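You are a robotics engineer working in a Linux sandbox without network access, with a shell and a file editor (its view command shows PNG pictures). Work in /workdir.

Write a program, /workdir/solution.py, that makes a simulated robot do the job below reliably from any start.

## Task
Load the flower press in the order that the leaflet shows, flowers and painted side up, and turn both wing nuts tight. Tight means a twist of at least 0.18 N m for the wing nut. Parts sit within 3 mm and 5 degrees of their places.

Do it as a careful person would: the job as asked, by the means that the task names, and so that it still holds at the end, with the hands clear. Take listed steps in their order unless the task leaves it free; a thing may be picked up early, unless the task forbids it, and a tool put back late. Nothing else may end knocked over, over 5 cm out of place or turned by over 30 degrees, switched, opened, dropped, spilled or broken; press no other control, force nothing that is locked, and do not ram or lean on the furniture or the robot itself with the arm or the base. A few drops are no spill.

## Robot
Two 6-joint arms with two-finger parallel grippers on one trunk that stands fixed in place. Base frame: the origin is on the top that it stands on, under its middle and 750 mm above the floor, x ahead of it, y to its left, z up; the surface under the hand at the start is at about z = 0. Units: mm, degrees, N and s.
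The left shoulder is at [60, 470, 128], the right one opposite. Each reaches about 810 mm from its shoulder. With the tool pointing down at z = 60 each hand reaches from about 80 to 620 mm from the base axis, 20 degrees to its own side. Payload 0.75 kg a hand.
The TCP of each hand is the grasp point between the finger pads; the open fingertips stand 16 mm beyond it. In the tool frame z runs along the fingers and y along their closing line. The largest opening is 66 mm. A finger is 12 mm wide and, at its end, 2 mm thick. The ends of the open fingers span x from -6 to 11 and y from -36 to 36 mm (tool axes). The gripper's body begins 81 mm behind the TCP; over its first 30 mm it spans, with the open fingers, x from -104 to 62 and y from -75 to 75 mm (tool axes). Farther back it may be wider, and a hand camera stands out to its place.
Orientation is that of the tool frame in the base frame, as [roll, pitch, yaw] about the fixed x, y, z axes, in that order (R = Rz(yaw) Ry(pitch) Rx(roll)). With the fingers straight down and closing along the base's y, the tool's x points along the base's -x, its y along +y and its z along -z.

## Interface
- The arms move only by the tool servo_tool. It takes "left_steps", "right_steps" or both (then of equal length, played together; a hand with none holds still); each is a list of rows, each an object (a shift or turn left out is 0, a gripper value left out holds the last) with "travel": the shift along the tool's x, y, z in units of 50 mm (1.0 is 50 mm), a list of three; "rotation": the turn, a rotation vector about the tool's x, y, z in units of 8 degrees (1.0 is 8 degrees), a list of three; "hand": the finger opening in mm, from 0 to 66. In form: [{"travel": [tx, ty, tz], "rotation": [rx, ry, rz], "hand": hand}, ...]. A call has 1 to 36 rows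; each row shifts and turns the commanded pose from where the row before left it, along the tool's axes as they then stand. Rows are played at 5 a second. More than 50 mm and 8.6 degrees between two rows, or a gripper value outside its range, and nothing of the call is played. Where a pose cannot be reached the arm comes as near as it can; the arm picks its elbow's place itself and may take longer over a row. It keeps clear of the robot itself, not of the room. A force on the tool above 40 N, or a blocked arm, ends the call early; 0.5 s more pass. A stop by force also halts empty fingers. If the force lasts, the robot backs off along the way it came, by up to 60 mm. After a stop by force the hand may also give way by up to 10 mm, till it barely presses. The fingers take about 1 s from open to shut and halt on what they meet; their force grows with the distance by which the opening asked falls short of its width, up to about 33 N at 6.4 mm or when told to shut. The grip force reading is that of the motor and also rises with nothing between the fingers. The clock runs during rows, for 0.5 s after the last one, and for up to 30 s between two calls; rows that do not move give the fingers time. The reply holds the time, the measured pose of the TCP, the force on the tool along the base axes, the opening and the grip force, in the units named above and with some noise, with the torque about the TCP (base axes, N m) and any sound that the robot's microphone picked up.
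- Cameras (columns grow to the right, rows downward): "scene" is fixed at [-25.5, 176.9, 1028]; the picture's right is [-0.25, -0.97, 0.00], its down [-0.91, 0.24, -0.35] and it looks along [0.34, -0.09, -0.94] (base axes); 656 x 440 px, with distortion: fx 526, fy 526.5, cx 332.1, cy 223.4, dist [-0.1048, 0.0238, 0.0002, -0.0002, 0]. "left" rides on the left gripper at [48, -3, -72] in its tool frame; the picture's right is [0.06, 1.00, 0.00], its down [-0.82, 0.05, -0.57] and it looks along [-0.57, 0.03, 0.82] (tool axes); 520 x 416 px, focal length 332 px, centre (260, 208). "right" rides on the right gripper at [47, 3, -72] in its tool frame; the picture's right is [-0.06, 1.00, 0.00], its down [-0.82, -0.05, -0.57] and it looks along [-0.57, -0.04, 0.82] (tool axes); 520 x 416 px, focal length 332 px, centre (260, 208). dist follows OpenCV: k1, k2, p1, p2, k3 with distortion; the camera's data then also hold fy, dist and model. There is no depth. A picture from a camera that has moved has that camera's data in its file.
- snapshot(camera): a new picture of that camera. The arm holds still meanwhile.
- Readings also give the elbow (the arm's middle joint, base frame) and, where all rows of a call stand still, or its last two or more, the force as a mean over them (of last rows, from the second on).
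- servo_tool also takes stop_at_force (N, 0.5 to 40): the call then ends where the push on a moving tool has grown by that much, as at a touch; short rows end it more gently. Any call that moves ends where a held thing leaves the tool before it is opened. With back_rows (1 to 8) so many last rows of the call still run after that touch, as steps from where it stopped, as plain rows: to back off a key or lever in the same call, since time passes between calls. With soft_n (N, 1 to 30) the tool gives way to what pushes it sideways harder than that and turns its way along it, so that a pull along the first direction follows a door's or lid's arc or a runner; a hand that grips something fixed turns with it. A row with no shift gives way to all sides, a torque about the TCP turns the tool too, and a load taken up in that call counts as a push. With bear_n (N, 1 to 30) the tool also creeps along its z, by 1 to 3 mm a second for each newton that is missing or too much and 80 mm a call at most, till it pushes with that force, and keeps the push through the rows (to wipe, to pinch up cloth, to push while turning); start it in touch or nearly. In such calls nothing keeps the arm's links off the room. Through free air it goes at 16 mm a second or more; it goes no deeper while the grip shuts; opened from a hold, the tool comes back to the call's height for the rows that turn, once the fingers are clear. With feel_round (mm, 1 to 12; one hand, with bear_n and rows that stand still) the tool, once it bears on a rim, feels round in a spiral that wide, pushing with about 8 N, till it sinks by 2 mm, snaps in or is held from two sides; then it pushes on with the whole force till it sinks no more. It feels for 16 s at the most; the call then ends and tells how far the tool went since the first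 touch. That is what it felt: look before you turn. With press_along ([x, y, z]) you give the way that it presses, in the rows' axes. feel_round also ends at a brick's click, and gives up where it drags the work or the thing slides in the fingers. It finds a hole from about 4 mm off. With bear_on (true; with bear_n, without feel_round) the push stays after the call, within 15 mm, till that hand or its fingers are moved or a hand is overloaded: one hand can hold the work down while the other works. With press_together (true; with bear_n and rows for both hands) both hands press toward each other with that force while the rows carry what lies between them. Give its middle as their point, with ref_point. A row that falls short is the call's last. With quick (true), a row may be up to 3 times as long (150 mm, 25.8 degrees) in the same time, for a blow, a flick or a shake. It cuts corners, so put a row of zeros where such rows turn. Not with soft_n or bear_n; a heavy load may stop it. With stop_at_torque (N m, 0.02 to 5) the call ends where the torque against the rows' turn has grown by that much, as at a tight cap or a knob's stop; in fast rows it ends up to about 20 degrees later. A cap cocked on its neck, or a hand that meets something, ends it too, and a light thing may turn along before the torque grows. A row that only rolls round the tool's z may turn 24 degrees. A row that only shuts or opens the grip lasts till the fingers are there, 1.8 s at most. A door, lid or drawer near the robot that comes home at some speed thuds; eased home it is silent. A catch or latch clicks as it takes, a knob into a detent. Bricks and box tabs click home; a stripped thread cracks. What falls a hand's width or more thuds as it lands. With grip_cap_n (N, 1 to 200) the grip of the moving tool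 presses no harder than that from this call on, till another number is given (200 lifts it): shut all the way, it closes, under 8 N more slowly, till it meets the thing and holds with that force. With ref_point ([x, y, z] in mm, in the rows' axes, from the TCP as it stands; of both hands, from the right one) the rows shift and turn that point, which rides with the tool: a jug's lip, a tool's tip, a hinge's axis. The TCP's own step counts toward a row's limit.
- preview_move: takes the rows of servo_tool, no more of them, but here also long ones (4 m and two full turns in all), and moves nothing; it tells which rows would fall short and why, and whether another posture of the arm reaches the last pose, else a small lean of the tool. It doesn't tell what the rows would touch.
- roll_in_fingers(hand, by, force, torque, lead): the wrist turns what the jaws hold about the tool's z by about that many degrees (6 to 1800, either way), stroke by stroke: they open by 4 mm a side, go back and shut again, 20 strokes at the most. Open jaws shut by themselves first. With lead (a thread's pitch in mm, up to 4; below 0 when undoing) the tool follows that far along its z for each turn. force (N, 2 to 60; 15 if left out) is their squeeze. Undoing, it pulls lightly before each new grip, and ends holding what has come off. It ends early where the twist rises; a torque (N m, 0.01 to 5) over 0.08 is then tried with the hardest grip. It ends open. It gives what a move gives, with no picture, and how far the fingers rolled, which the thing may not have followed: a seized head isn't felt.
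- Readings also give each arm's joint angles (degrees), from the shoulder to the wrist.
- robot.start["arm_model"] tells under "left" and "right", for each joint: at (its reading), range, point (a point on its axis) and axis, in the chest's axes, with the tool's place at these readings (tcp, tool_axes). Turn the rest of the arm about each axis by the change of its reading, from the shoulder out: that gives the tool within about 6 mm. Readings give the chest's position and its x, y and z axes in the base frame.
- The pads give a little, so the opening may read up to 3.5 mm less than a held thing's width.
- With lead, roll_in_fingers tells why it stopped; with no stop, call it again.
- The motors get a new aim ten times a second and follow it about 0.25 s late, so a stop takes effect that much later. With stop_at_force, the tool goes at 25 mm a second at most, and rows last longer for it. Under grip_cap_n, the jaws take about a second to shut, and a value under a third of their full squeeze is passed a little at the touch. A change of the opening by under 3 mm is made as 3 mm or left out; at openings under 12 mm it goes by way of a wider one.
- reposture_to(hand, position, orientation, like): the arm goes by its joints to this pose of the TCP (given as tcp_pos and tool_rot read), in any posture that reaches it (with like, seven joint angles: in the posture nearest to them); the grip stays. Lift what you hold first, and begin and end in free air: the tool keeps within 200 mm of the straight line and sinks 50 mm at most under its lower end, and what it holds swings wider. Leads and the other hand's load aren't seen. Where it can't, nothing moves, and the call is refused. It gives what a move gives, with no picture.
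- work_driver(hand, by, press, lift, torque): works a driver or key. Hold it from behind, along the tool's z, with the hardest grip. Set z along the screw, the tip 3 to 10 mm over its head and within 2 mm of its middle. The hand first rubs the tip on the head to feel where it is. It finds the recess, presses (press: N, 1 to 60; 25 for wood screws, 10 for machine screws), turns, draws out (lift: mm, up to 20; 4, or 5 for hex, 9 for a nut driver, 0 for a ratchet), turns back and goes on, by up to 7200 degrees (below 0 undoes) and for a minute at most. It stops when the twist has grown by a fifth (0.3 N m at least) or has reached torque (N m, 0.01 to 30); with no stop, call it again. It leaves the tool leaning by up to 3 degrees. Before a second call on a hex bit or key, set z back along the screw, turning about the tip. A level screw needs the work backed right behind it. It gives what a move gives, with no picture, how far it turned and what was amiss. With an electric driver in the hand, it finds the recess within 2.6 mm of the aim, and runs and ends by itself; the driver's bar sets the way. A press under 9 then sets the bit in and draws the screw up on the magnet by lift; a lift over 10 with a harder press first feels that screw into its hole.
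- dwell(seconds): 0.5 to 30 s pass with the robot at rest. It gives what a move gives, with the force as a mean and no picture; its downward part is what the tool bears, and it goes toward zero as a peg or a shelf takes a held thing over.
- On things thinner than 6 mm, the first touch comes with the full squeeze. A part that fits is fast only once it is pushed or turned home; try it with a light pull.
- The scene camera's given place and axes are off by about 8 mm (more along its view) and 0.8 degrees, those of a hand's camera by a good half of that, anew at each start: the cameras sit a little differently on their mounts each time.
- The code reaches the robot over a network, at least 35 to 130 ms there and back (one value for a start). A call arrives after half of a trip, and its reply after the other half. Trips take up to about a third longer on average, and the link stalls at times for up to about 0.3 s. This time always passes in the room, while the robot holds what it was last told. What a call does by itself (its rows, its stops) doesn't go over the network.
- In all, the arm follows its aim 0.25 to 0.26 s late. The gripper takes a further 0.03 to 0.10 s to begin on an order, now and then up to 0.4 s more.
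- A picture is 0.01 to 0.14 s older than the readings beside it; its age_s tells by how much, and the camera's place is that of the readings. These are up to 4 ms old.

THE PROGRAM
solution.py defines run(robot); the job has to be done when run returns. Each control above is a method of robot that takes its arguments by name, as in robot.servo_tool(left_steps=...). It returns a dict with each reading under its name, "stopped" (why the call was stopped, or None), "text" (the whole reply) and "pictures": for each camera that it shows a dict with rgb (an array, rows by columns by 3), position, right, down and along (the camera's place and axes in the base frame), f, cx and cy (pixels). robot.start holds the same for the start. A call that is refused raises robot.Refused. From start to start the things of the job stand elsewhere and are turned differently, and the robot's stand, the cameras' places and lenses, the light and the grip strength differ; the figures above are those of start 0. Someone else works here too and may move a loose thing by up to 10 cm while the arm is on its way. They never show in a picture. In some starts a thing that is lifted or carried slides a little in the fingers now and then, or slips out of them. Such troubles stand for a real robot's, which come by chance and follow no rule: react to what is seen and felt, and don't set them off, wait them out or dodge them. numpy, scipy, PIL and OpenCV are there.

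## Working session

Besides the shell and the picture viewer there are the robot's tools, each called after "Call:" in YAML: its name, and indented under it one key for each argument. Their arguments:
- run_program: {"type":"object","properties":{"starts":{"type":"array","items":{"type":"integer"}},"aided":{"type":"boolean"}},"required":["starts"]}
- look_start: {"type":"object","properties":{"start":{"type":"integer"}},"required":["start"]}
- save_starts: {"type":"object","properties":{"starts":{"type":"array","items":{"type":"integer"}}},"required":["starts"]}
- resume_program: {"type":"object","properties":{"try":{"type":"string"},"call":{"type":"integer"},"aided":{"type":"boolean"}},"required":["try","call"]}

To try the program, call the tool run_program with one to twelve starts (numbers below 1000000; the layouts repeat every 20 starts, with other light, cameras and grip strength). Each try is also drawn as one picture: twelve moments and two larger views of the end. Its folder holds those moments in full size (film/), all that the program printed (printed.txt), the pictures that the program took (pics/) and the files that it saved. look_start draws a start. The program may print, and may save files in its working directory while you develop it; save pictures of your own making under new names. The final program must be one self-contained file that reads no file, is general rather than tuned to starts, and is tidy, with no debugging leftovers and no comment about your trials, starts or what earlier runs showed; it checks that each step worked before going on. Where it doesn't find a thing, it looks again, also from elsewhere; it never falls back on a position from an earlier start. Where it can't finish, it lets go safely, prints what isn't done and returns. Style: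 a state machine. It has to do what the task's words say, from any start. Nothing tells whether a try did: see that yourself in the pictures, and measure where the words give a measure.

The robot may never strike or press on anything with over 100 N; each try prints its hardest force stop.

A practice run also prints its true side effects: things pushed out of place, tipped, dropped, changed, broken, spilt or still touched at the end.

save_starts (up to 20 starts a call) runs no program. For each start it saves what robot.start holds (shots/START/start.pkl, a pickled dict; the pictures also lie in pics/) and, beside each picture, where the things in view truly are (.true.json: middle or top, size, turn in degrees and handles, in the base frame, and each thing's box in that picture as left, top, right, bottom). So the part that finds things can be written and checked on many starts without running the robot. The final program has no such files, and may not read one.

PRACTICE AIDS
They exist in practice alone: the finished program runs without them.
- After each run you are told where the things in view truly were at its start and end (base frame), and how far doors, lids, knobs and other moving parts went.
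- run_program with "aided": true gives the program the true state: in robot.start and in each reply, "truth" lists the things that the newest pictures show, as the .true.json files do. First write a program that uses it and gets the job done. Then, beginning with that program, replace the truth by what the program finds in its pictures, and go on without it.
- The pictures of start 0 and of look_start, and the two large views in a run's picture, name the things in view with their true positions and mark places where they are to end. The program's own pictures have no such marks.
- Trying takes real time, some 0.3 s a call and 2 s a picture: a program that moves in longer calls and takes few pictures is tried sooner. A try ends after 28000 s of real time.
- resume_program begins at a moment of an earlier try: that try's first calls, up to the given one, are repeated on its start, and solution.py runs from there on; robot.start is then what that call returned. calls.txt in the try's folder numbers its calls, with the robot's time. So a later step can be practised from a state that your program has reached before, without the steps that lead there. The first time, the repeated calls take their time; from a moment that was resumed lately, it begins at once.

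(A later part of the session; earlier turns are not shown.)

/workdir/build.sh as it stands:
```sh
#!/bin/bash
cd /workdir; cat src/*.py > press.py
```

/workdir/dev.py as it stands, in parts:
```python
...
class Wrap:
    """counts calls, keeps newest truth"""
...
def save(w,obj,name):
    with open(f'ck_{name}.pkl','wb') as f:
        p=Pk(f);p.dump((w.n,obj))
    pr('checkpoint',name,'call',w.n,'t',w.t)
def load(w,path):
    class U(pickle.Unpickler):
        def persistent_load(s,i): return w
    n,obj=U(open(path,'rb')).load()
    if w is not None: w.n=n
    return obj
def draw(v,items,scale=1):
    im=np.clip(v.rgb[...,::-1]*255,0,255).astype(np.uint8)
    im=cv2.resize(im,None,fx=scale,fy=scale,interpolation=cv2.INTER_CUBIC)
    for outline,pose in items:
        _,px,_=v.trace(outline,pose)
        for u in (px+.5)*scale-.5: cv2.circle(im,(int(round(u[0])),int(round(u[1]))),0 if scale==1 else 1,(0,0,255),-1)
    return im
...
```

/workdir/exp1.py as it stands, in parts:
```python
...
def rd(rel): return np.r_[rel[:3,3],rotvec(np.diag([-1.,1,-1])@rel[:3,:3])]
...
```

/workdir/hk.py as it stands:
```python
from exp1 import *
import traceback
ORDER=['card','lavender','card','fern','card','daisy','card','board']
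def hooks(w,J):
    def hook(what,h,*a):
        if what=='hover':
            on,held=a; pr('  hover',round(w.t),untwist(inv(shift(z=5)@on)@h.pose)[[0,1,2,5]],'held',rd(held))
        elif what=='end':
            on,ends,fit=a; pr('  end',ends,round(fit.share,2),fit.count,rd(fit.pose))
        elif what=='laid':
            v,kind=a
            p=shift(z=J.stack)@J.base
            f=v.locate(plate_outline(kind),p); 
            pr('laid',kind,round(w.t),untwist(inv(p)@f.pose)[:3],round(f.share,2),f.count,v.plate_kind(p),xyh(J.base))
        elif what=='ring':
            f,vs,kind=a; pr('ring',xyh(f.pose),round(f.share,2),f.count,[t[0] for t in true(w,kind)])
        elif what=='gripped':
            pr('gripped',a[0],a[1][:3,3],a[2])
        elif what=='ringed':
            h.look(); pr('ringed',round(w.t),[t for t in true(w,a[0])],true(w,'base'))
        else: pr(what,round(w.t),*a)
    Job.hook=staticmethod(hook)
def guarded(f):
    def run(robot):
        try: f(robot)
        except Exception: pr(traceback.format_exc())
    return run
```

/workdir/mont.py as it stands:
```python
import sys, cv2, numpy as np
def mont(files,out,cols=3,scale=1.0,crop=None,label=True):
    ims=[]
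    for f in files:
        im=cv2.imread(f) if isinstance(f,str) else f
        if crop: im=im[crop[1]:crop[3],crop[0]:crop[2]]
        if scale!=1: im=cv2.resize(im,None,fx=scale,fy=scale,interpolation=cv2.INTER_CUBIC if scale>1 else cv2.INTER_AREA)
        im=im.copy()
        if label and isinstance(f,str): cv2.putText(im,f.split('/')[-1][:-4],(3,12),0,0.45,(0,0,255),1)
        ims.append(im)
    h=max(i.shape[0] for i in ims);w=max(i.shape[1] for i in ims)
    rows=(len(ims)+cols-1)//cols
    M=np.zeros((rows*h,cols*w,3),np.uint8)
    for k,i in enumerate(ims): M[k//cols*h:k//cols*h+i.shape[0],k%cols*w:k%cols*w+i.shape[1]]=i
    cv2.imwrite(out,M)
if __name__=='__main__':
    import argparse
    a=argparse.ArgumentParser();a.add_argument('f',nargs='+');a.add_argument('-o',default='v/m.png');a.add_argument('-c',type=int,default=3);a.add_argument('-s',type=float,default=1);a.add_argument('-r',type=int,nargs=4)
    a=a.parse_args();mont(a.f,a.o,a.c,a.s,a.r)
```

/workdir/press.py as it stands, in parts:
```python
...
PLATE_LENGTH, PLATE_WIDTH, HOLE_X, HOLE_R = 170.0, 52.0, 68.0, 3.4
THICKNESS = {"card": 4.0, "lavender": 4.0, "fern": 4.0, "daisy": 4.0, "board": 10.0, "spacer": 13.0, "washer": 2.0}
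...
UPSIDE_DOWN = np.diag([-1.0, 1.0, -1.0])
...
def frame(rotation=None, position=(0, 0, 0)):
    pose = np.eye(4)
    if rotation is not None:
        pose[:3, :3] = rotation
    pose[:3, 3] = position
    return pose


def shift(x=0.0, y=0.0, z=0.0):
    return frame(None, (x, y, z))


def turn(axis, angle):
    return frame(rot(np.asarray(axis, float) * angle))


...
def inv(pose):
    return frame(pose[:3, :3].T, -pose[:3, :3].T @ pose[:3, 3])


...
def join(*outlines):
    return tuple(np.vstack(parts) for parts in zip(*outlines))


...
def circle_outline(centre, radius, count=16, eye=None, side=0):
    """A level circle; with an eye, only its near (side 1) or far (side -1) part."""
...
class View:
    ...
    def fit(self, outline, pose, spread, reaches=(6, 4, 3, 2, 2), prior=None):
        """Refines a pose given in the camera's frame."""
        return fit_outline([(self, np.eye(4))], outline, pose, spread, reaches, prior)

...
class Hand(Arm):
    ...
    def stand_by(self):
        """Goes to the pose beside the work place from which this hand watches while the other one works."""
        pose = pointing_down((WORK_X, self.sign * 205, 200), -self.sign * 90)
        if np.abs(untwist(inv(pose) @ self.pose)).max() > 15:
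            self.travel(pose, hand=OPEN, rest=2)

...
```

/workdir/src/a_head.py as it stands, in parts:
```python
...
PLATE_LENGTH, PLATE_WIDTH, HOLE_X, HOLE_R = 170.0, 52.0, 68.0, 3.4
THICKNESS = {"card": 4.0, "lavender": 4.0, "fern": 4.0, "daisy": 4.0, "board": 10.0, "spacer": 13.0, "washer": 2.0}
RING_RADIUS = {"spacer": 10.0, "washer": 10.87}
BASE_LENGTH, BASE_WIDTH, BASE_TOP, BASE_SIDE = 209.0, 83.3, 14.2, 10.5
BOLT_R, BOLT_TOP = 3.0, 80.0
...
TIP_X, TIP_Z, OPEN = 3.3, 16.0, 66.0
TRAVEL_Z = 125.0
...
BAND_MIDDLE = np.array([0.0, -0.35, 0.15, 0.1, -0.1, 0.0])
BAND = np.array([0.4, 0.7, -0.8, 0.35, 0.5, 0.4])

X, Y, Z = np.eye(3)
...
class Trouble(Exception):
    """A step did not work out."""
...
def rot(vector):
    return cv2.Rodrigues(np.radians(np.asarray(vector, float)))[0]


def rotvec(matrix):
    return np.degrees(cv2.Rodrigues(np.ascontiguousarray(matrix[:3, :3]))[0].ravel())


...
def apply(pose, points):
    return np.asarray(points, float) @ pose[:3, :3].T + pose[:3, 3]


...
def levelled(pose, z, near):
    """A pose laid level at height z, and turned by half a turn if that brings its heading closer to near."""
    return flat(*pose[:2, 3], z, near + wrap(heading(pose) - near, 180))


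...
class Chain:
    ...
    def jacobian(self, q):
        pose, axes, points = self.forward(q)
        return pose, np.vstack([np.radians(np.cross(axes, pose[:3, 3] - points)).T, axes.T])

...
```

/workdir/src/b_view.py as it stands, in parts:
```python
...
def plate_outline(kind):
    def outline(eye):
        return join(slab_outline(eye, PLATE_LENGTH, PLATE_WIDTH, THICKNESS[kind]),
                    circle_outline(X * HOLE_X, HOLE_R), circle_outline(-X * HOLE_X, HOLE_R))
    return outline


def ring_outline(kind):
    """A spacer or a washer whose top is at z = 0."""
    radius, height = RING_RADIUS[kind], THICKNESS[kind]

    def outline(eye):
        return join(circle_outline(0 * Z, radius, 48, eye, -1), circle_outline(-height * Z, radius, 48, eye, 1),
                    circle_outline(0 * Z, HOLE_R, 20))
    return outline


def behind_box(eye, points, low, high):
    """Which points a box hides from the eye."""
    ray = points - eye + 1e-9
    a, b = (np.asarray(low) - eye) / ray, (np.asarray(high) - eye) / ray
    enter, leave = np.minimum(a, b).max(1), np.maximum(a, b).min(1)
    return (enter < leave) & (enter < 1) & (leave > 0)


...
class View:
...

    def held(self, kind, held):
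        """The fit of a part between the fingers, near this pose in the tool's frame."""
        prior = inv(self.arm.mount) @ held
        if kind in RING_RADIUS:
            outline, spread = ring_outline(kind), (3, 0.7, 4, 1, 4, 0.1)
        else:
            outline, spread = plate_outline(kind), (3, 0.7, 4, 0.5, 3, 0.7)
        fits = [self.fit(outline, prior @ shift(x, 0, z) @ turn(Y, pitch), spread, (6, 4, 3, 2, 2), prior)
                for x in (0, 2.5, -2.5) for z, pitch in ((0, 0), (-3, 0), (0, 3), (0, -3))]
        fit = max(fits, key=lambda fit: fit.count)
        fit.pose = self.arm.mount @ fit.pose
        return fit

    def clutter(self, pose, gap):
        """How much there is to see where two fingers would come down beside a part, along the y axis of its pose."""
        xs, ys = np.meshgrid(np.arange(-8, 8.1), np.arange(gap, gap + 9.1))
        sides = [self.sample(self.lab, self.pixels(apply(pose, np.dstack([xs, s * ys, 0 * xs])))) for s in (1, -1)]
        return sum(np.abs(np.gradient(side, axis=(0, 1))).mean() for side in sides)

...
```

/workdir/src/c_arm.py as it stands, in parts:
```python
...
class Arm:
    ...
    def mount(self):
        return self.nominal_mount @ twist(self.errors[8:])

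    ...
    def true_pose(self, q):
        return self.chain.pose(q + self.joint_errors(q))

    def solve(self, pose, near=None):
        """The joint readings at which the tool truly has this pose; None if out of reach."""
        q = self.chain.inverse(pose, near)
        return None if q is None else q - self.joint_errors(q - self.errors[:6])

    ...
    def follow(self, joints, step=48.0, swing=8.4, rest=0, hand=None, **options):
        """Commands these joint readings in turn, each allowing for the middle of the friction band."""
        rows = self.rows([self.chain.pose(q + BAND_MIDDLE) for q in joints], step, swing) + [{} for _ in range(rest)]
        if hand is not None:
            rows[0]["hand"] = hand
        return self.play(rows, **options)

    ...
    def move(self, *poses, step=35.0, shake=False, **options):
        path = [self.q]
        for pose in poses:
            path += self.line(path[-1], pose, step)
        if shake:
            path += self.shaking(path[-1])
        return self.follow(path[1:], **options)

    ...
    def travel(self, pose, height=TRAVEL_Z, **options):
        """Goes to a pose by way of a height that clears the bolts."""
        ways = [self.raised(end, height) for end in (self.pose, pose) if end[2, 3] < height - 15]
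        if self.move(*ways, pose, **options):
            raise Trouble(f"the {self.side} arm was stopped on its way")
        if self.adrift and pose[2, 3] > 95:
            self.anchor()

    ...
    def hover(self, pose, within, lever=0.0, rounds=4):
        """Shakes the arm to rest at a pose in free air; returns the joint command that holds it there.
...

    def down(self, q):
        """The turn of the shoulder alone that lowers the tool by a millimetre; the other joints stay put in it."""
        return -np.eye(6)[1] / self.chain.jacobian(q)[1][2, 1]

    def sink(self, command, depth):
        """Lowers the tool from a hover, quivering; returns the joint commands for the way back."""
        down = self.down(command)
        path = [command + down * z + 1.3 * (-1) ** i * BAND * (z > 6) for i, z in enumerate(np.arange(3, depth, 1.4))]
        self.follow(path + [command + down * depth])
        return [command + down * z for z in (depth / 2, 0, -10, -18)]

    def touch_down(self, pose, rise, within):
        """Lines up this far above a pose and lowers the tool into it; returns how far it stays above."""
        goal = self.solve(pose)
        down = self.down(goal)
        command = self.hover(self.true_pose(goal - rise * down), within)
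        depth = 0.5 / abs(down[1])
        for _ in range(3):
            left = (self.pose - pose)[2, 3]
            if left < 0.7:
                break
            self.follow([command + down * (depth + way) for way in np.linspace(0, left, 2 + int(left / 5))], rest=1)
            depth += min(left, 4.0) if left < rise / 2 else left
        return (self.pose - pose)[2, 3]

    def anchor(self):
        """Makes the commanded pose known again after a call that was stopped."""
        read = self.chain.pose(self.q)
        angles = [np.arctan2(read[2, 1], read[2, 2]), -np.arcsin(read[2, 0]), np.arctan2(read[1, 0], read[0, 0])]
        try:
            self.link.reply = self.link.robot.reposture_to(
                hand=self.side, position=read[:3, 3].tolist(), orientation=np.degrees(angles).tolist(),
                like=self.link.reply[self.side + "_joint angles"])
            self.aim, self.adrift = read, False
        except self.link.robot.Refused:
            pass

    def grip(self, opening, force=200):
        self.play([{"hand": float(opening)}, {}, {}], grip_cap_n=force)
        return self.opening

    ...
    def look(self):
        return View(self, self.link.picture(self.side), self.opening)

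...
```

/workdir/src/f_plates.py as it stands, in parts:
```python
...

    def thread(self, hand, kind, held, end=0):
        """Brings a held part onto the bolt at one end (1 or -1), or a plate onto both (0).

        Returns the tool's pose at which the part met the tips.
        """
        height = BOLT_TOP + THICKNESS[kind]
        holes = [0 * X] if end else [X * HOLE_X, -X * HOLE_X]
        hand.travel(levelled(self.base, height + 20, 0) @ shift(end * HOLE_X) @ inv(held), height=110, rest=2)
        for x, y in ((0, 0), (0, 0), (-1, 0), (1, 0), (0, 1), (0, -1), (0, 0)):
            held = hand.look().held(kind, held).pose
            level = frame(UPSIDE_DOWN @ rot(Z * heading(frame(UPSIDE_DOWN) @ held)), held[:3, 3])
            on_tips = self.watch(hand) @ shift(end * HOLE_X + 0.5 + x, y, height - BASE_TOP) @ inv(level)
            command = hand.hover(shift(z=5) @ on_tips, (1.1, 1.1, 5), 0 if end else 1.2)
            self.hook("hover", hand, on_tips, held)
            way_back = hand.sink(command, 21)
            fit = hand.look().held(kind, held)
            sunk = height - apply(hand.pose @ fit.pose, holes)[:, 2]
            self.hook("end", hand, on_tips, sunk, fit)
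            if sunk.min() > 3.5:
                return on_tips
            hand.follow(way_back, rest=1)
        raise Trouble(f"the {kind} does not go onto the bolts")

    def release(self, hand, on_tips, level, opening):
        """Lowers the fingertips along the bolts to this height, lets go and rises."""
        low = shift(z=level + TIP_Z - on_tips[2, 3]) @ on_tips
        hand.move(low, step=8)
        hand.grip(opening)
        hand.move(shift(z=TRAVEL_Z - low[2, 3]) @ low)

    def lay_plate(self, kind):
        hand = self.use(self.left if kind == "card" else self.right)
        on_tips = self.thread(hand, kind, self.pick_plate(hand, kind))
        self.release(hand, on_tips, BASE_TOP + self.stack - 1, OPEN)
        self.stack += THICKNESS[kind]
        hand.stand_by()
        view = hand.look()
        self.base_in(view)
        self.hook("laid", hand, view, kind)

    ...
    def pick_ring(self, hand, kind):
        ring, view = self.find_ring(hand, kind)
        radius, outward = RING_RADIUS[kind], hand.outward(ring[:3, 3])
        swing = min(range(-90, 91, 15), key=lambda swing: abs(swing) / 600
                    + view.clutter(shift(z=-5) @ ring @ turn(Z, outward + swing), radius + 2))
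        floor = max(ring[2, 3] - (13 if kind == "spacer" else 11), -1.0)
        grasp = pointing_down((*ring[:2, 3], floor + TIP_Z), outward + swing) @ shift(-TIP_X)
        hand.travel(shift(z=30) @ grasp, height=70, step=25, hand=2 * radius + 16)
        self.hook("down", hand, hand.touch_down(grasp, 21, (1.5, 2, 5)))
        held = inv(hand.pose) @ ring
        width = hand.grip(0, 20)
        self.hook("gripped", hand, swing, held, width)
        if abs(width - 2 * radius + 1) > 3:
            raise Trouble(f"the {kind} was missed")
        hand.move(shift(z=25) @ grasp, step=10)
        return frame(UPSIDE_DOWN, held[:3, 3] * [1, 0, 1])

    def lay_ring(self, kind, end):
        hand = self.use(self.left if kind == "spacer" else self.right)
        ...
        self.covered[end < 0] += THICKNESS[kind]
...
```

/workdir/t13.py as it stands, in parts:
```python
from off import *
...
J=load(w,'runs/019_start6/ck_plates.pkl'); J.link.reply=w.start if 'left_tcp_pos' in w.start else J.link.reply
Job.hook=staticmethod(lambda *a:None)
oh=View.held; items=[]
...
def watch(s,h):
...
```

View /workdir/v/m.png

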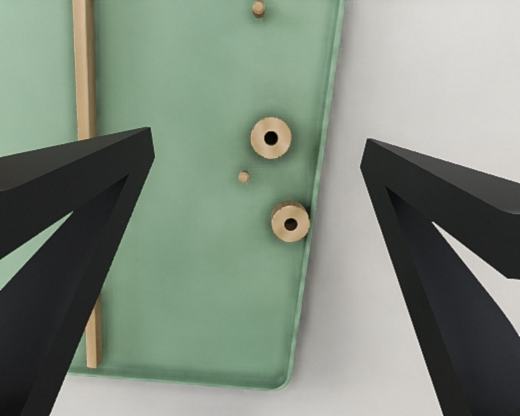

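```bash
cd /workdir && sed -i 's/^Job.hook=staticmethod(lambda \*a:None)/import hk; hk.pr=lambda *a:None; hk.hooks(w,J)/' t13.py && python3 t13.py
```

```text
(no output)
```

View /workdir/v/m.png

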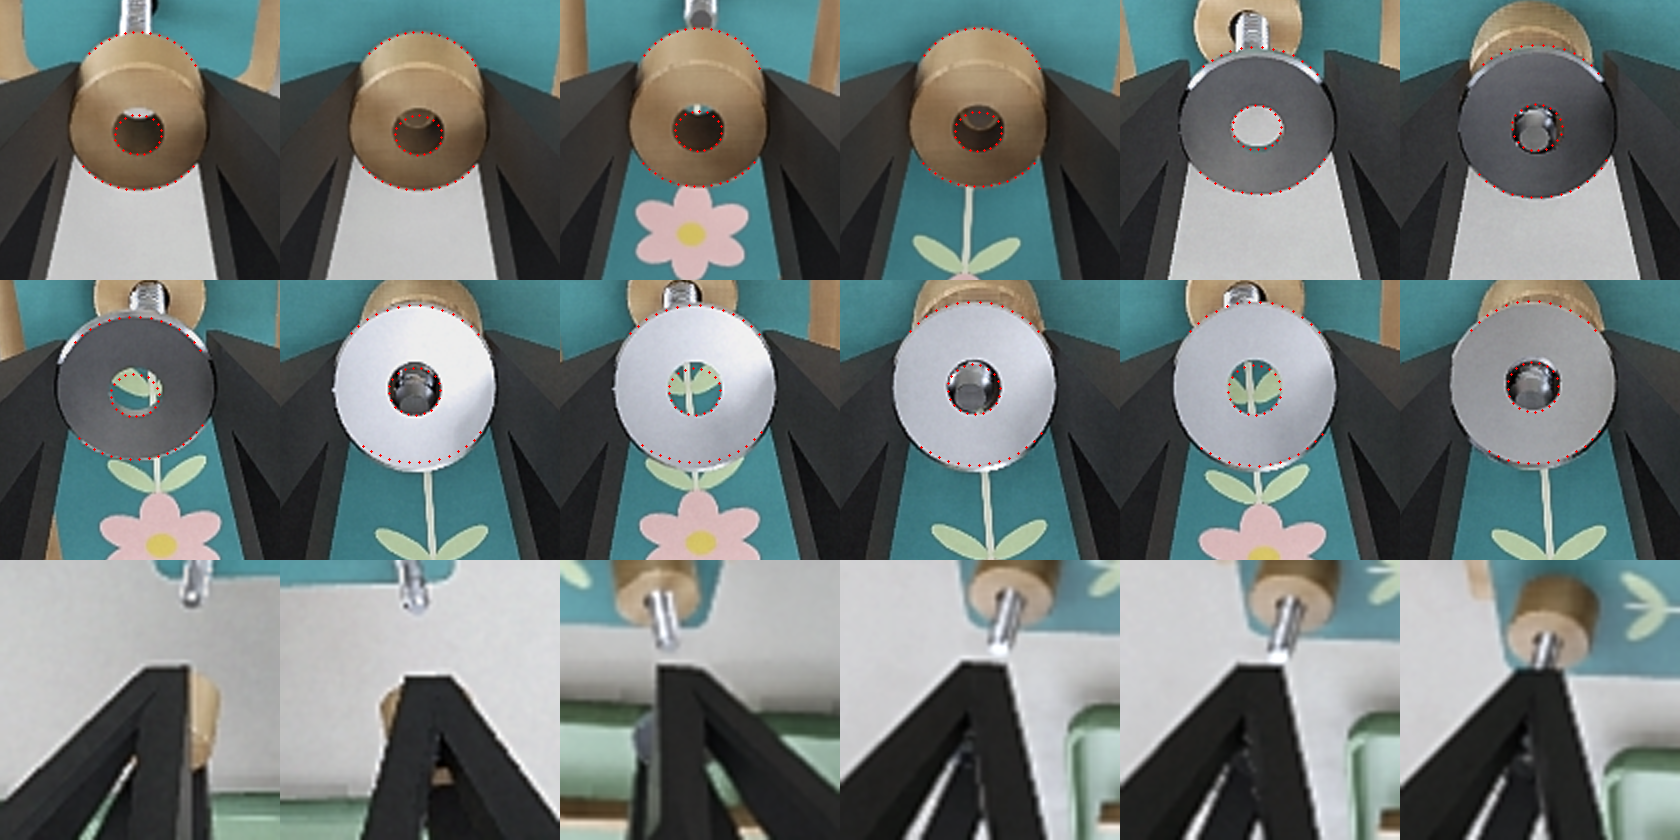

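```bash
cd /workdir && cat > t14.py <<'E'
from off import *
from exp1 import rd
items,ws=pickle.load(open('ringviews.pkl','rb'))
pre=[(3.43,3.67)]*2+[(4.02,3.97)]*2+[(3.13,5.23)]*2+[(4.11,4.75)]*6
def ro(kind,c,r):
    h=THICKNESS[kind]
    def outline(eye):
        return join(circle_outline(-c*Z,r,64,eye,-1),circle_outline((c-h)*Z,r,64,eye,1),circle_outline(0*Z,HOLE_R,20))
    return outline
ims=[]
for (v,k,f,_),p in zip(items,pre):
    v.free=np.ones_like(v.free); out=[]
    prior=inv(v.arm.mount)@frame(UPSIDE_DOWN,(p[0],0,p[1]))
    for c,r in (((.4,10),(.8,10)) if k=='spacer' else ((0,10.87),(.3,10.87))):
        o=ro(k,c,r)
        fs=[v.fit(o,prior@shift(x,0,z)@turn(Y,pt),(3,.7,4,1,15,.1),(6,4,3,2,2),prior) for x in (0,2.5,-2.5) for z,pt in ((0,0),(-3,0),(0,15),(0,-15))]
        f=max(fs,key=lambda f:f.count); out+=[rd(v.arm.mount@f.pose)[:5].round(1),round(f.share,2)]
    print(k,p,*out); ims.append(draw(v,[(o,f.pose)],3)[320:700,590:970])
cv2.imwrite('v/m.png',np.hstack([ims[i] for i in (0,4,6,7)]))
E
python3 t14.py
```

```text
spacer (3.43, 3.67) [ 2.1 -0.5  5.7 -0.2  3.8] 0.8 [ 3.6 -0.6  3.7 -0.4 -0.8] 0.79
spacer (3.43, 3.67) [ 2.2 -0.5  5.5 -0.4  3.5] 0.77 [ 3.9 -0.6  3.4 -0.  -1.9] 0.76
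spacer (4.02, 3.97) [ 2.6 -0.5  5.8 -0.4  4.6] 0.85 [ 4.1 -0.6  3.7 -0.1 -0.2] 0.86
spacer (4.02, 3.97) [ 2.8 -0.5  5.4 -0.5  4. ] 0.83 [ 4.3 -0.6  3.5 -0.1 -0.6] 0.85
washer (3.13, 5.23) [ 0.1 -0.5  8.3  0.1  4.4] 0.86 [ 1.5 -0.5  7.5  0.2 -4. ] 0.86
washer (3.13, 5.23) [ 0.7 -0.4  7.6 -0.4 -2.5] 0.87 [ 2.7 -0.2  5.  -0.3 -6.9] 0.87
washer (4.11, 4.75) [ 2.8 -0.6  8.4 -0.3  4.3] 0.83 [ 3.  -0.5  8.1 -0.   3.2] 0.83
washer (4.11, 4.75) [  5.5  -0.5   5.4  -0.  -24.4] 0.8 [  5.6  -0.5   5.2  -0.  -24.5] 0.81
washer (4.11, 4.75) [  5.4  -0.5   5.4   0.1 -19.8] 0.8 [  5.7  -0.5   5.    0.2 -22. ] 0.76
washer (4.11, 4.75) [  6.1  -0.5   4.7  -0.1 -23.2] 0.9 [  6.2  -0.5   4.3  -0.2 -22. ] 0.88
washer (4.11, 4.75) [  6.1  -0.5   4.8  -0.  -25.5] 0.81 [  6.2  -0.5   4.5  -0.  -25.5] 0.82
washer (4.11, 4.75) [  6.3  -0.7   4.2  -0.  -12.9] 0.79 [  6.4  -0.7   4.   -0.1 -13.8] 0.75
```

View /workdir/v/m.png

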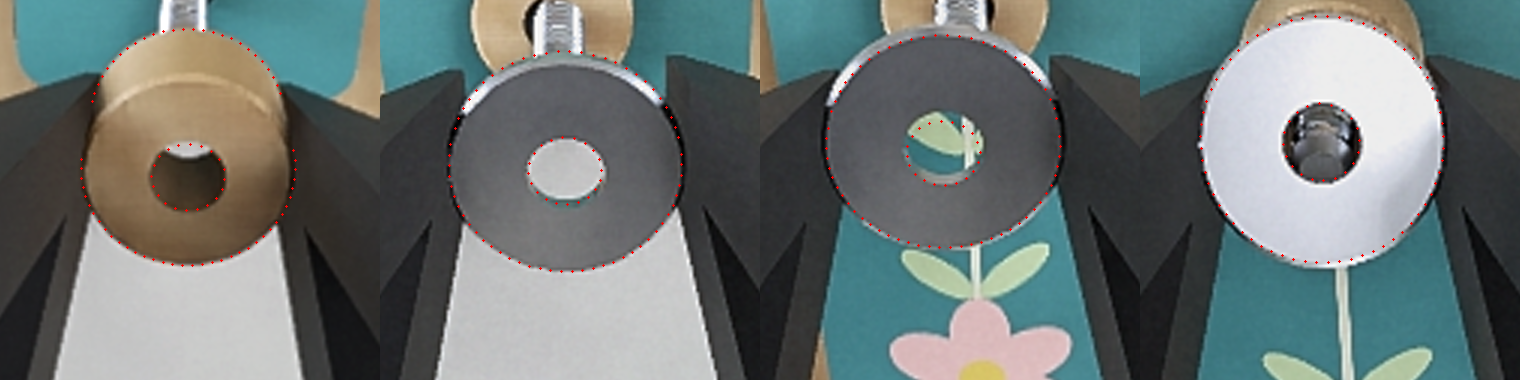

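```bash
cd /workdir && cat > t14.py <<'E'
from off import *
from exp1 import rd
items,ws=pickle.load(open('ringviews.pkl','rb'))
pre=[(3.43,3.67)]*2+[(4.02,3.97)]*2+[(3.13,5.23)]*2+[(4.11,4.75)]*6
def ro(kind,c,r,hr):
    h=THICKNESS[kind]
    def outline(eye):
        return join(circle_outline(-c*Z,r,64,eye,-1),circle_outline((c-h)*Z,r,64,eye,1),circle_outline(0*Z,r-c,64,eye,1),
            circle_outline(0*Z,hr,32,eye,1),circle_outline(-(h if kind=='washer' else 0)*Z,hr,32,eye,-1))
    return outline
ims=[]
for (v,k,f,_),p in zip(items,pre):
    v.free=np.ones_like(v.free); out=[]
    prior=inv(v.arm.mount)@frame(UPSIDE_DOWN,(p[0],0,p[1]))
    for c,r,hr in (((.8,10,3.4),) if k=='spacer' else ((0.3,10.87,3.45),(.3,11,3.45))):
        o=ro(k,c,r,hr)
        fs=[v.fit(o,prior@shift(x,0,z)@turn(Y,pt),(3,.7,4,1,15,.1),(3,2,2),prior) for x in (0,1.2,-1.2,2.5,-2.5) for z,pt in ((0,0),(-3,0),(0,15),(0,-15))]
        f=max(fs,key=lambda f:f.count); out+=[rd(v.arm.mount@f.pose)[:5].round(1),round(f.share,2)]
    print(k,p,*out); ims.append(draw(v,[(o,f.pose)],3)[320:700,590:970])
cv2.imwrite('v/m.png',np.hstack([ims[i] for i in (4,5,6,7)]))
E
python3 t14.py
```

```text
spacer (3.43, 3.67) [ 3.9 -0.6  3.5 -0.2 -1.9] 0.77
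spacer (3.43, 3.67) [ 3.9 -0.6  3.3 -0.1 -1.9] 0.81
spacer (4.02, 3.97) [ 4.3 -0.7  3.6  0.2 -0.8] 0.79
spacer (4.02, 3.97) [ 4.4 -0.6  3.4  0.1 -0.9] 0.82
washer (3.13, 5.23) [ 1.5 -0.4  7.  -0.1 -1.6] 0.81 [ 1.1 -0.4  7.8  0.  -1.2] 0.8
washer (3.13, 5.23) [ 2.7 -0.2  5.  -0.  -5.2] 0.81 [ 2.2 -0.3  6.  -0.2 -5.7] 0.8
washer (4.11, 4.75) [ 4.3 -0.4  6.8 -0.1 -1. ] 0.81 [ 3.9 -0.4  7.7  0.  -0.1] 0.76
washer (4.11, 4.75) [  5.7  -0.5   5.2   0.  -22.7] 0.68 [  5.3  -0.5   6.1   0.  -24.5] 0.69
washer (4.11, 4.75) [  5.8  -0.4   4.9  -0.2 -22.3] 0.71 [  5.7  -0.4   5.3  -0.1 -17. ] 0.62
washer (4.11, 4.75) [  6.3  -0.5   4.6   0.1 -27.9] 0.84 [  5.9  -0.5   5.4   0.1 -24.2] 0.84
washer (4.11, 4.75) [  6.3  -0.5   4.4  -0.2 -23.6] 0.83 [  6.   -0.5   5.1  -0.2 -23.5] 0.79
washer (4.11, 4.75) [  6.7  -0.6   3.7  -0.3 -15.1] 0.82 [ 5.9 -0.6  4.4 -0.5 -8.2] 0.66
```

View /workdir/v/m.png

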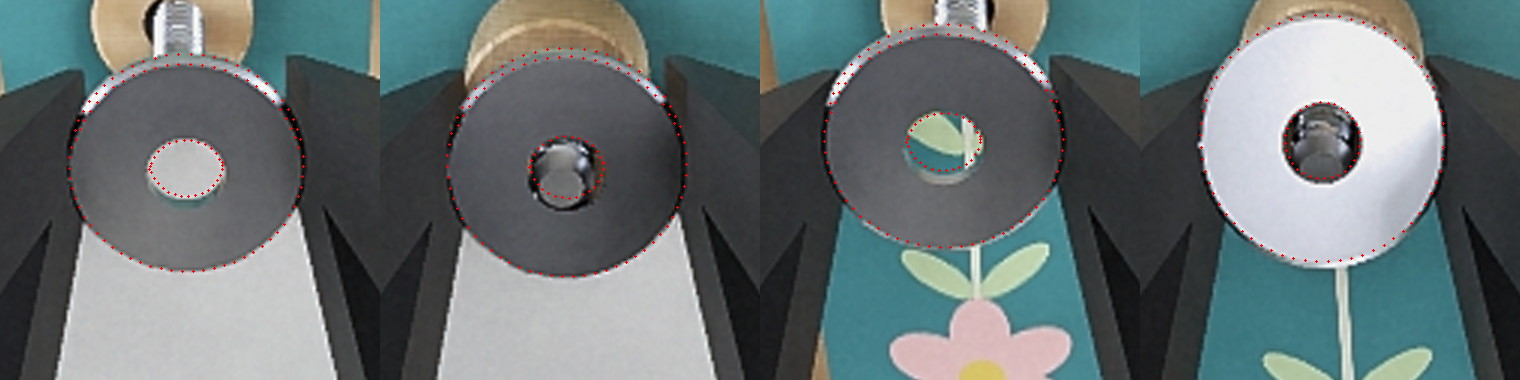

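```bash
cd /workdir && python3 - <<'E'
s=open('src/b_view.py').read()
a=s.index('def ring_outline('); b=s.index('def behind_box(')
s=s[:a]+'''def ring_outline(kind):
    """A spacer or a washer whose top is at z = 0."""
    radius, height, bevel = RING_RADIUS[kind], THICKNESS[kind], RING_BEVEL[kind]

    def outline(eye):
        parts = [circle_outline(-bevel * Z, radius, 56, eye, -1), circle_outline((bevel - height) * Z, radius, 56, eye, 1)]
        if kind == "spacer":
            return join(*parts, circle_outline(0 * Z, HOLE_R, 20))
        if np.hypot(*eye[:2]) > 0.3 * eye[2] and eye[2] < 120:
            parts.append(circle_outline(0 * Z, radius - bevel, 56, eye, 1))
        return join(*parts, circle_outline(0 * Z, HOLE_R, 28, eye, 1), circle_outline(-height * Z, HOLE_R, 28, eye, -1))
    return outline


'''+s[b:]
a=s.index('    def held(self'); b=s.index('    def clutter(')
s=s[:a]+'''    def held(self, kind, held, spread):
        """The fit of a part between the fingers, near this pose in the tool's frame."""
        prior = inv(self.arm.mount) @ held
        if kind in RING_RADIUS:
            self.free = np.ones_like(self.free)
            outline, reaches = ring_outline(kind), (3, 2, 2)
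        else:
            outline, reaches = plate_outline(kind), (6, 4, 3, 2, 2)
        starts = [shift(x) for x in (0, 1.2, -1.2, 2.5, -2.5, 4, -4)]
        starts += [shift(x) @ turn(Y, s * spread[4]) for x in (0, 2, -2) for s in (1, -1)]
        fit = max((self.fit(outline, prior @ start, spread, reaches, prior) for start in starts), key=lambda fit: fit.count)
        fit.pose = self.arm.mount @ fit.pose
        return fit

'''+s[b:]
open('src/b_view.py','w').write(s)
s=open('src/a_head.py').read()
s=s.replace('"washer": 10.87}','"washer": 10.8}\nRING_BEVEL = {"spacer": 0.75, "washer": 0.3}')
s=s.replace("BAND = np.array([0.4, 0.7, -0.8, 0.35, 0.5, 0.4])","BAND = np.array([0.4, 0.7, -0.8, 0.35, 0.5, 0.4])\nSHOULDER = np.eye(6)[1]")
open('src/a_head.py','w').write(s)
s=open('src/c_arm.py').read()
a=s.index('    def down(self'); b=s.index('    def anchor(self')
s=s[:a]+'''    def down(self, q):
        """The turn of the shoulder alone that lowers the tool by a millimetre; the other joints stay put in it."""
        return -SHOULDER / self.chain.jacobian(q)[1][2, 1]

    def sink(self, command, way, quiver=0.0, rows=12):
        """Lowers the tool by the shoulder from where this command holds it; returns the new command.

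        A quiver of the other joints lets a held part find its way sideways.
        """
        end = command + SHOULDER * (self.q + BAND - command) + way * self.down(self.q)
        path = [command + t * (end - command) + quiver * (t > 0.3) * (-1) ** i * BAND * (1 - SHOULDER)
                for i, t in enumerate(np.arange(1, rows + 1) / rows)]
        self.follow(path + [end])
        return end

    def rise(self, command, way):
        """Lifts the tool by the shoulder alone."""
        end = command + SHOULDER * (self.q - BAND - command) - way * self.down(self.q)
        self.follow([command + t * (end - command) for t in (0.25, 0.5, 0.75, 1.0)], rest=1)

    def touch_down(self, pose, rise, within):
        """Lines up this far above a pose and lowers the tool into it; returns how far it stays above."""
        goal = self.solve(pose)
        command = self.hover(self.true_pose(goal - rise * self.down(goal)), within)
        for more in (0.0, 2.0, 4.0):
            left = (self.pose - pose)[2, 3]
            if left > 0.7:
                command = self.sink(command, min(left + more, rise + 6), rows=2 + int(left / 4))
        return (self.pose - pose)[2, 3]

'''+s[b:]
open('src/c_arm.py','w').write(s)
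s=open('src/f_plates.py').read()
a=s.index('    def thread('); b=s.index('    def lay_plate(')
s=s[:a]+'''    def thread(self, hand, kind, held, end=0):
        """Brings a held part down over the bolt at one end (1 or -1), or a plate over both (0)."""
        height = BOLT_TOP + THICKNESS[kind]
        holes = [0 * X] if end else [X * HOLE_X, -X * HOLE_X]
        spread = (0.7, 0.7, 4, 0.7, 3, 0.1) if end else (3, 0.7, 4, 0.5, 3, 0.7)
        hand.travel(levelled(self.base, height + 20, 0) @ shift(end * HOLE_X) @ inv(held), height=110, rest=2)
        for x, y in ((0, 0), (0, 0), (-1.2, 0), (1.2, 0), (0, 1), (0, -1), (-2.2, 0), (2.2, 0)):
            held = hand.look().held(kind, held, spread).pose
            about = rotvec(frame(UPSIDE_DOWN) @ held)
            level = frame(UPSIDE_DOWN @ rot(about * [0, 0.7 * (abs(about[1]) > 6), 1]), held[:3, 3])
            on_tips = self.watch(hand) @ shift(end * HOLE_X + 0.5 + x, y, height - BASE_TOP) @ inv(level)
            command = hand.hover(shift(z=6) @ on_tips, (1.0, 1.0, 5), 0 if end else 1.2, rounds=6)
            self.hook("hover", hand, on_tips, held)
            command = hand.sink(command, (hand.pose - on_tips)[2, 3] + (7 if kind == "washer" else 11), quiver=1.3)
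            spread = (2, 0.7, 4, 0.7, 12, 0.1) if end else spread
            fit = hand.look().held(kind, held, spread)
            sunk = height - apply(hand.pose @ fit.pose, holes)[:, 2]
            self.hook("end", hand, on_tips, sunk, fit)
            if sunk.min() > 3.5:
                return on_tips
            hand.rise(command, 20)
        raise Trouble(f"the {kind} does not go onto the bolts")

    def release(self, hand, on_tips, level, opening):
        """Lowers the fingertips along the bolts to this height, lets go and rises."""
        low = shift(z=level + TIP_Z - on_tips[2, 3]) @ on_tips
        hand.move(low, step=8)
        hand.grip(opening)
        hand.move(shift(z=TRAVEL_Z - low[2, 3]) @ low)

'''+s[b:]
s=s.replace("width = hand.grip(0, 20)","width = hand.grip(0)")
open('src/f_plates.py','w').write(s)
E
./build.sh; sed -i 's/shift(z=5)@on/shift(z=6)@on/' hk.py
cat > solution.py <<'E'
import sys; sys.path.insert(0,'/workdir')
from hk import *
@guarded
def run(robot):
    t0=time.time()
    w=Wrap(robot); J=load(w,'/workdir/runs/019_start6/ck_plates.pkl'); hooks(w,J); J.link.reply=robot.start if 'left_tcp_pos' in robot.start else J.link.reply
    for kind in ('spacer','washer'):
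        for end in (1,-1): J.lay_ring(kind,end)
    J.left.stand_by(); J.right.stand_by(); J.left.look()
    save(w,J,'rings'); pr('real',time.time()-t0,time.process_time())
E
```

```text
(no output)
```

Call:
resume_program:
  try: "019_start6"
  call: 224
  aided: true

```text
start 6: the program ran to its end; ended at 677 s after 109 calls; force stops 0; side effects: none; picture: runs/023_start6/film.png
truly, at the start (base frame, mm): flower press base middle [274.0, 21.0, 41.0], turned -9.0 degrees; corrugated card middle [221.0, 338.0, 16.0], turned -90.0 degrees; lavender blotter middle [390.0, -215.0, 16.0], turned -93.0 degrees; corrugated card middle [295.0, 335.0, 16.0], turned -91.0 degrees; fern blotter middle [241.0, -211.0, 16.0], turned -92.0 degrees; corrugated card middle [371.0, 333.0, 16.0], turned -92.0 degrees; daisy blotter middle [315.0, -213.0, 16.0], turned -91.0 degrees; corrugated card middle [445.0, 331.0, 16.0], turned -93.0 degrees; painted top board middle [464.0, -217.0, 19.0], turned -92.0 degrees; bobbin spacer middle [336.0, 476.0, 12.0], turned 67.0 degrees; washer middle [239.0, -341.0, 15.0], turned -92.0 degrees; bobbin spacer middle [379.0, 490.0, 12.0], turned 179.0 degrees; washer middle [294.0, -342.0, 15.0], turned -92.0 degrees; wing nut middle [369.0, -342.0, 15.0], turned -12.0 degrees; wing nut middle [556.0, -272.0, 6.0], turned -34.0 degrees; blotter tray middle [352.0, -249.0, 9.0], turned -92.0 degrees
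truly, at the end (base frame, mm): flower press base middle [277.0, 12.0, 41.0], turned -1.0 degrees; corrugated card middle [277.0, 11.0, 18.0], turned -1.0 degrees; lavender blotter middle [278.0, 13.0, 22.0], turned 179.0 degrees; corrugated card middle [277.0, 11.0, 26.0], turned -1.0 degrees; fern blotter middle [277.0, 12.0, 30.0], turned 179.0 degrees; corrugated card middle [278.0, 12.0, 34.0], turned -1.0 degrees; daisy blotter middle [278.0, 12.0, 37.0], turned 179.0 degrees; corrugated card middle [278.0, 11.0, 41.0], turned -1.0 degrees; painted top board middle [278.0, 11.0, 48.0], turned 179.0 degrees; bobbin spacer middle [346.0, 11.0, 60.0], turned 65.0 degrees; washer middle [209.0, 14.0, 67.0], turned 157.0 degrees; bobbin spacer middle [209.0, 13.0, 60.0], turned -114.0 degrees; washer middle [346.0, 10.0, 67.0], turned 157.0 degrees; wing nut middle [369.0, -342.0, 15.0], turned -12.0 degrees; wing nut middle [556.0, -272.0, 6.0], turned -34.0 degrees; blotter tray middle [353.0, -249.0, 9.0], turned -92.0 degrees
```

```bash
cd /workdir; d=$(ls -d runs/* | tail -1); echo $d; cat $d/out.txt
```

```text
runs/023_start6
ring [331.22 476.98  18.84  -0.     0.86] 1.0 152.0 [[336.0, 478.0, 12.0], [380.0, 492.0, 12.0]]
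down 481 -0.03939556675674538
gripped 0 [ 2.96 -0.03  2.97] 17.6
  hover 509 [-2.45  1.26  2.14  0.01] held [ 2.04 -0.54  3.78 -0.28 -0.17  0.  ]
  end [17.41] 0.72 55.0 [ 2.38 -0.54  3.15 -0.37 -1.55  0.  ]
ringed 516 [([345.0, 10.0, 60.0], 65.0, 0), ([381.0, 498.0, 12.0], 179.0, 0)] [([277.0, 12.0, 41.0], -1.0, 0)]
ring [375.72 497.17  19.67  -0.     0.66] 1.0 152.0 [[345.0, 10.0, 60.0], [381.0, 498.0, 12.0]]
down 544 -0.13635774844275872
gripped -90 [ 3.96 -0.09  2.86] 18.7
  hover 569 [ 0.17  0.14 -1.97  0.03] held [ 3.65 -0.55  3.92 -0.21 -0.9  -0.  ]
  end [16.83] 0.83 63.0 [ 3.73 -0.63  3.76 -0.04 -1.05  0.  ]
ringed 576 [([345.0, 10.0, 60.0], 65.0, 0), ([209.0, 13.0, 60.0], -113.0, 0)] [([277.0, 12.0, 41.0], -1.0, 0)]
ring [ 293.51 -342.91   15.31   -0.      1.05] 0.93 156.0 [[240.0, -342.0, 15.0], [295.0, -343.0, 15.0]]
down 602 0.422643963657265
gripped 75 [3.89 1.04 5.43] 19.4
  hover 613 [ 0.4  -0.09  2.16 -0.07] held [ 3.94 -0.31  6.43  0.08 -1.37  0.  ]
  end [6.21] 0.74 79.0 [ 4.12 -0.27  5.97  0.09 -1.03  0.  ]
ringed 621 [([240.0, -342.0, 15.0], -92.0, 0), ([346.0, 11.0, 67.0], 156.0, 0)] [([277.0, 12.0, 41.0], -1.0, 0)]
ring [ 238.78 -341.77   15.12   -0.      0.62] 0.89 150.0 [[240.0, -342.0, 15.0], [346.0, 11.0, 67.0]]
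down 647 0.6803453604034964
gripped 60 [3.74 1.05 5.67] 19.4
  hover 665 [-0.03  0.05  1.1   0.  ] held [ 2.32 -0.38  5.5   0.07 -0.39  0.  ]
  end [8.99] 0.88 95.0 [ 1.94 -0.46  6.08 -0.   -0.96 -0.  ]
ringed 673 [([209.0, 14.0, 67.0], 157.0, 0), ([346.0, 10.0, 67.0], 157.0, 0)] [([277.0, 12.0, 41.0], -1.0, 0)]
checkpoint rings call 333 t 676.4
real 424.8644652366638 5.246322791
```

```bash
cd /workdir
tail -2 runs/023_start6/calls.txt; python3 - <<'E'
import cv2,glob,json,numpy as np
ims=[]
for s in (0,3,7,10,11,15):
    f=glob.glob(f'/workdir/shots/{s}/pics/*scene.png')[0]
    ims.append(cv2.resize(cv2.imread(f)[0:180,130:450],None,fx=1.6,fy=1.6,interpolation=cv2.INTER_CUBIC))
cv2.imwrite('/workdir/v/m.png',np.vstack([np.hstack(ims[:3]),np.hstack(ims[3:])]))
E
```

```text
332 676.4 s servo_tool
333 676.5 s snapshot
```

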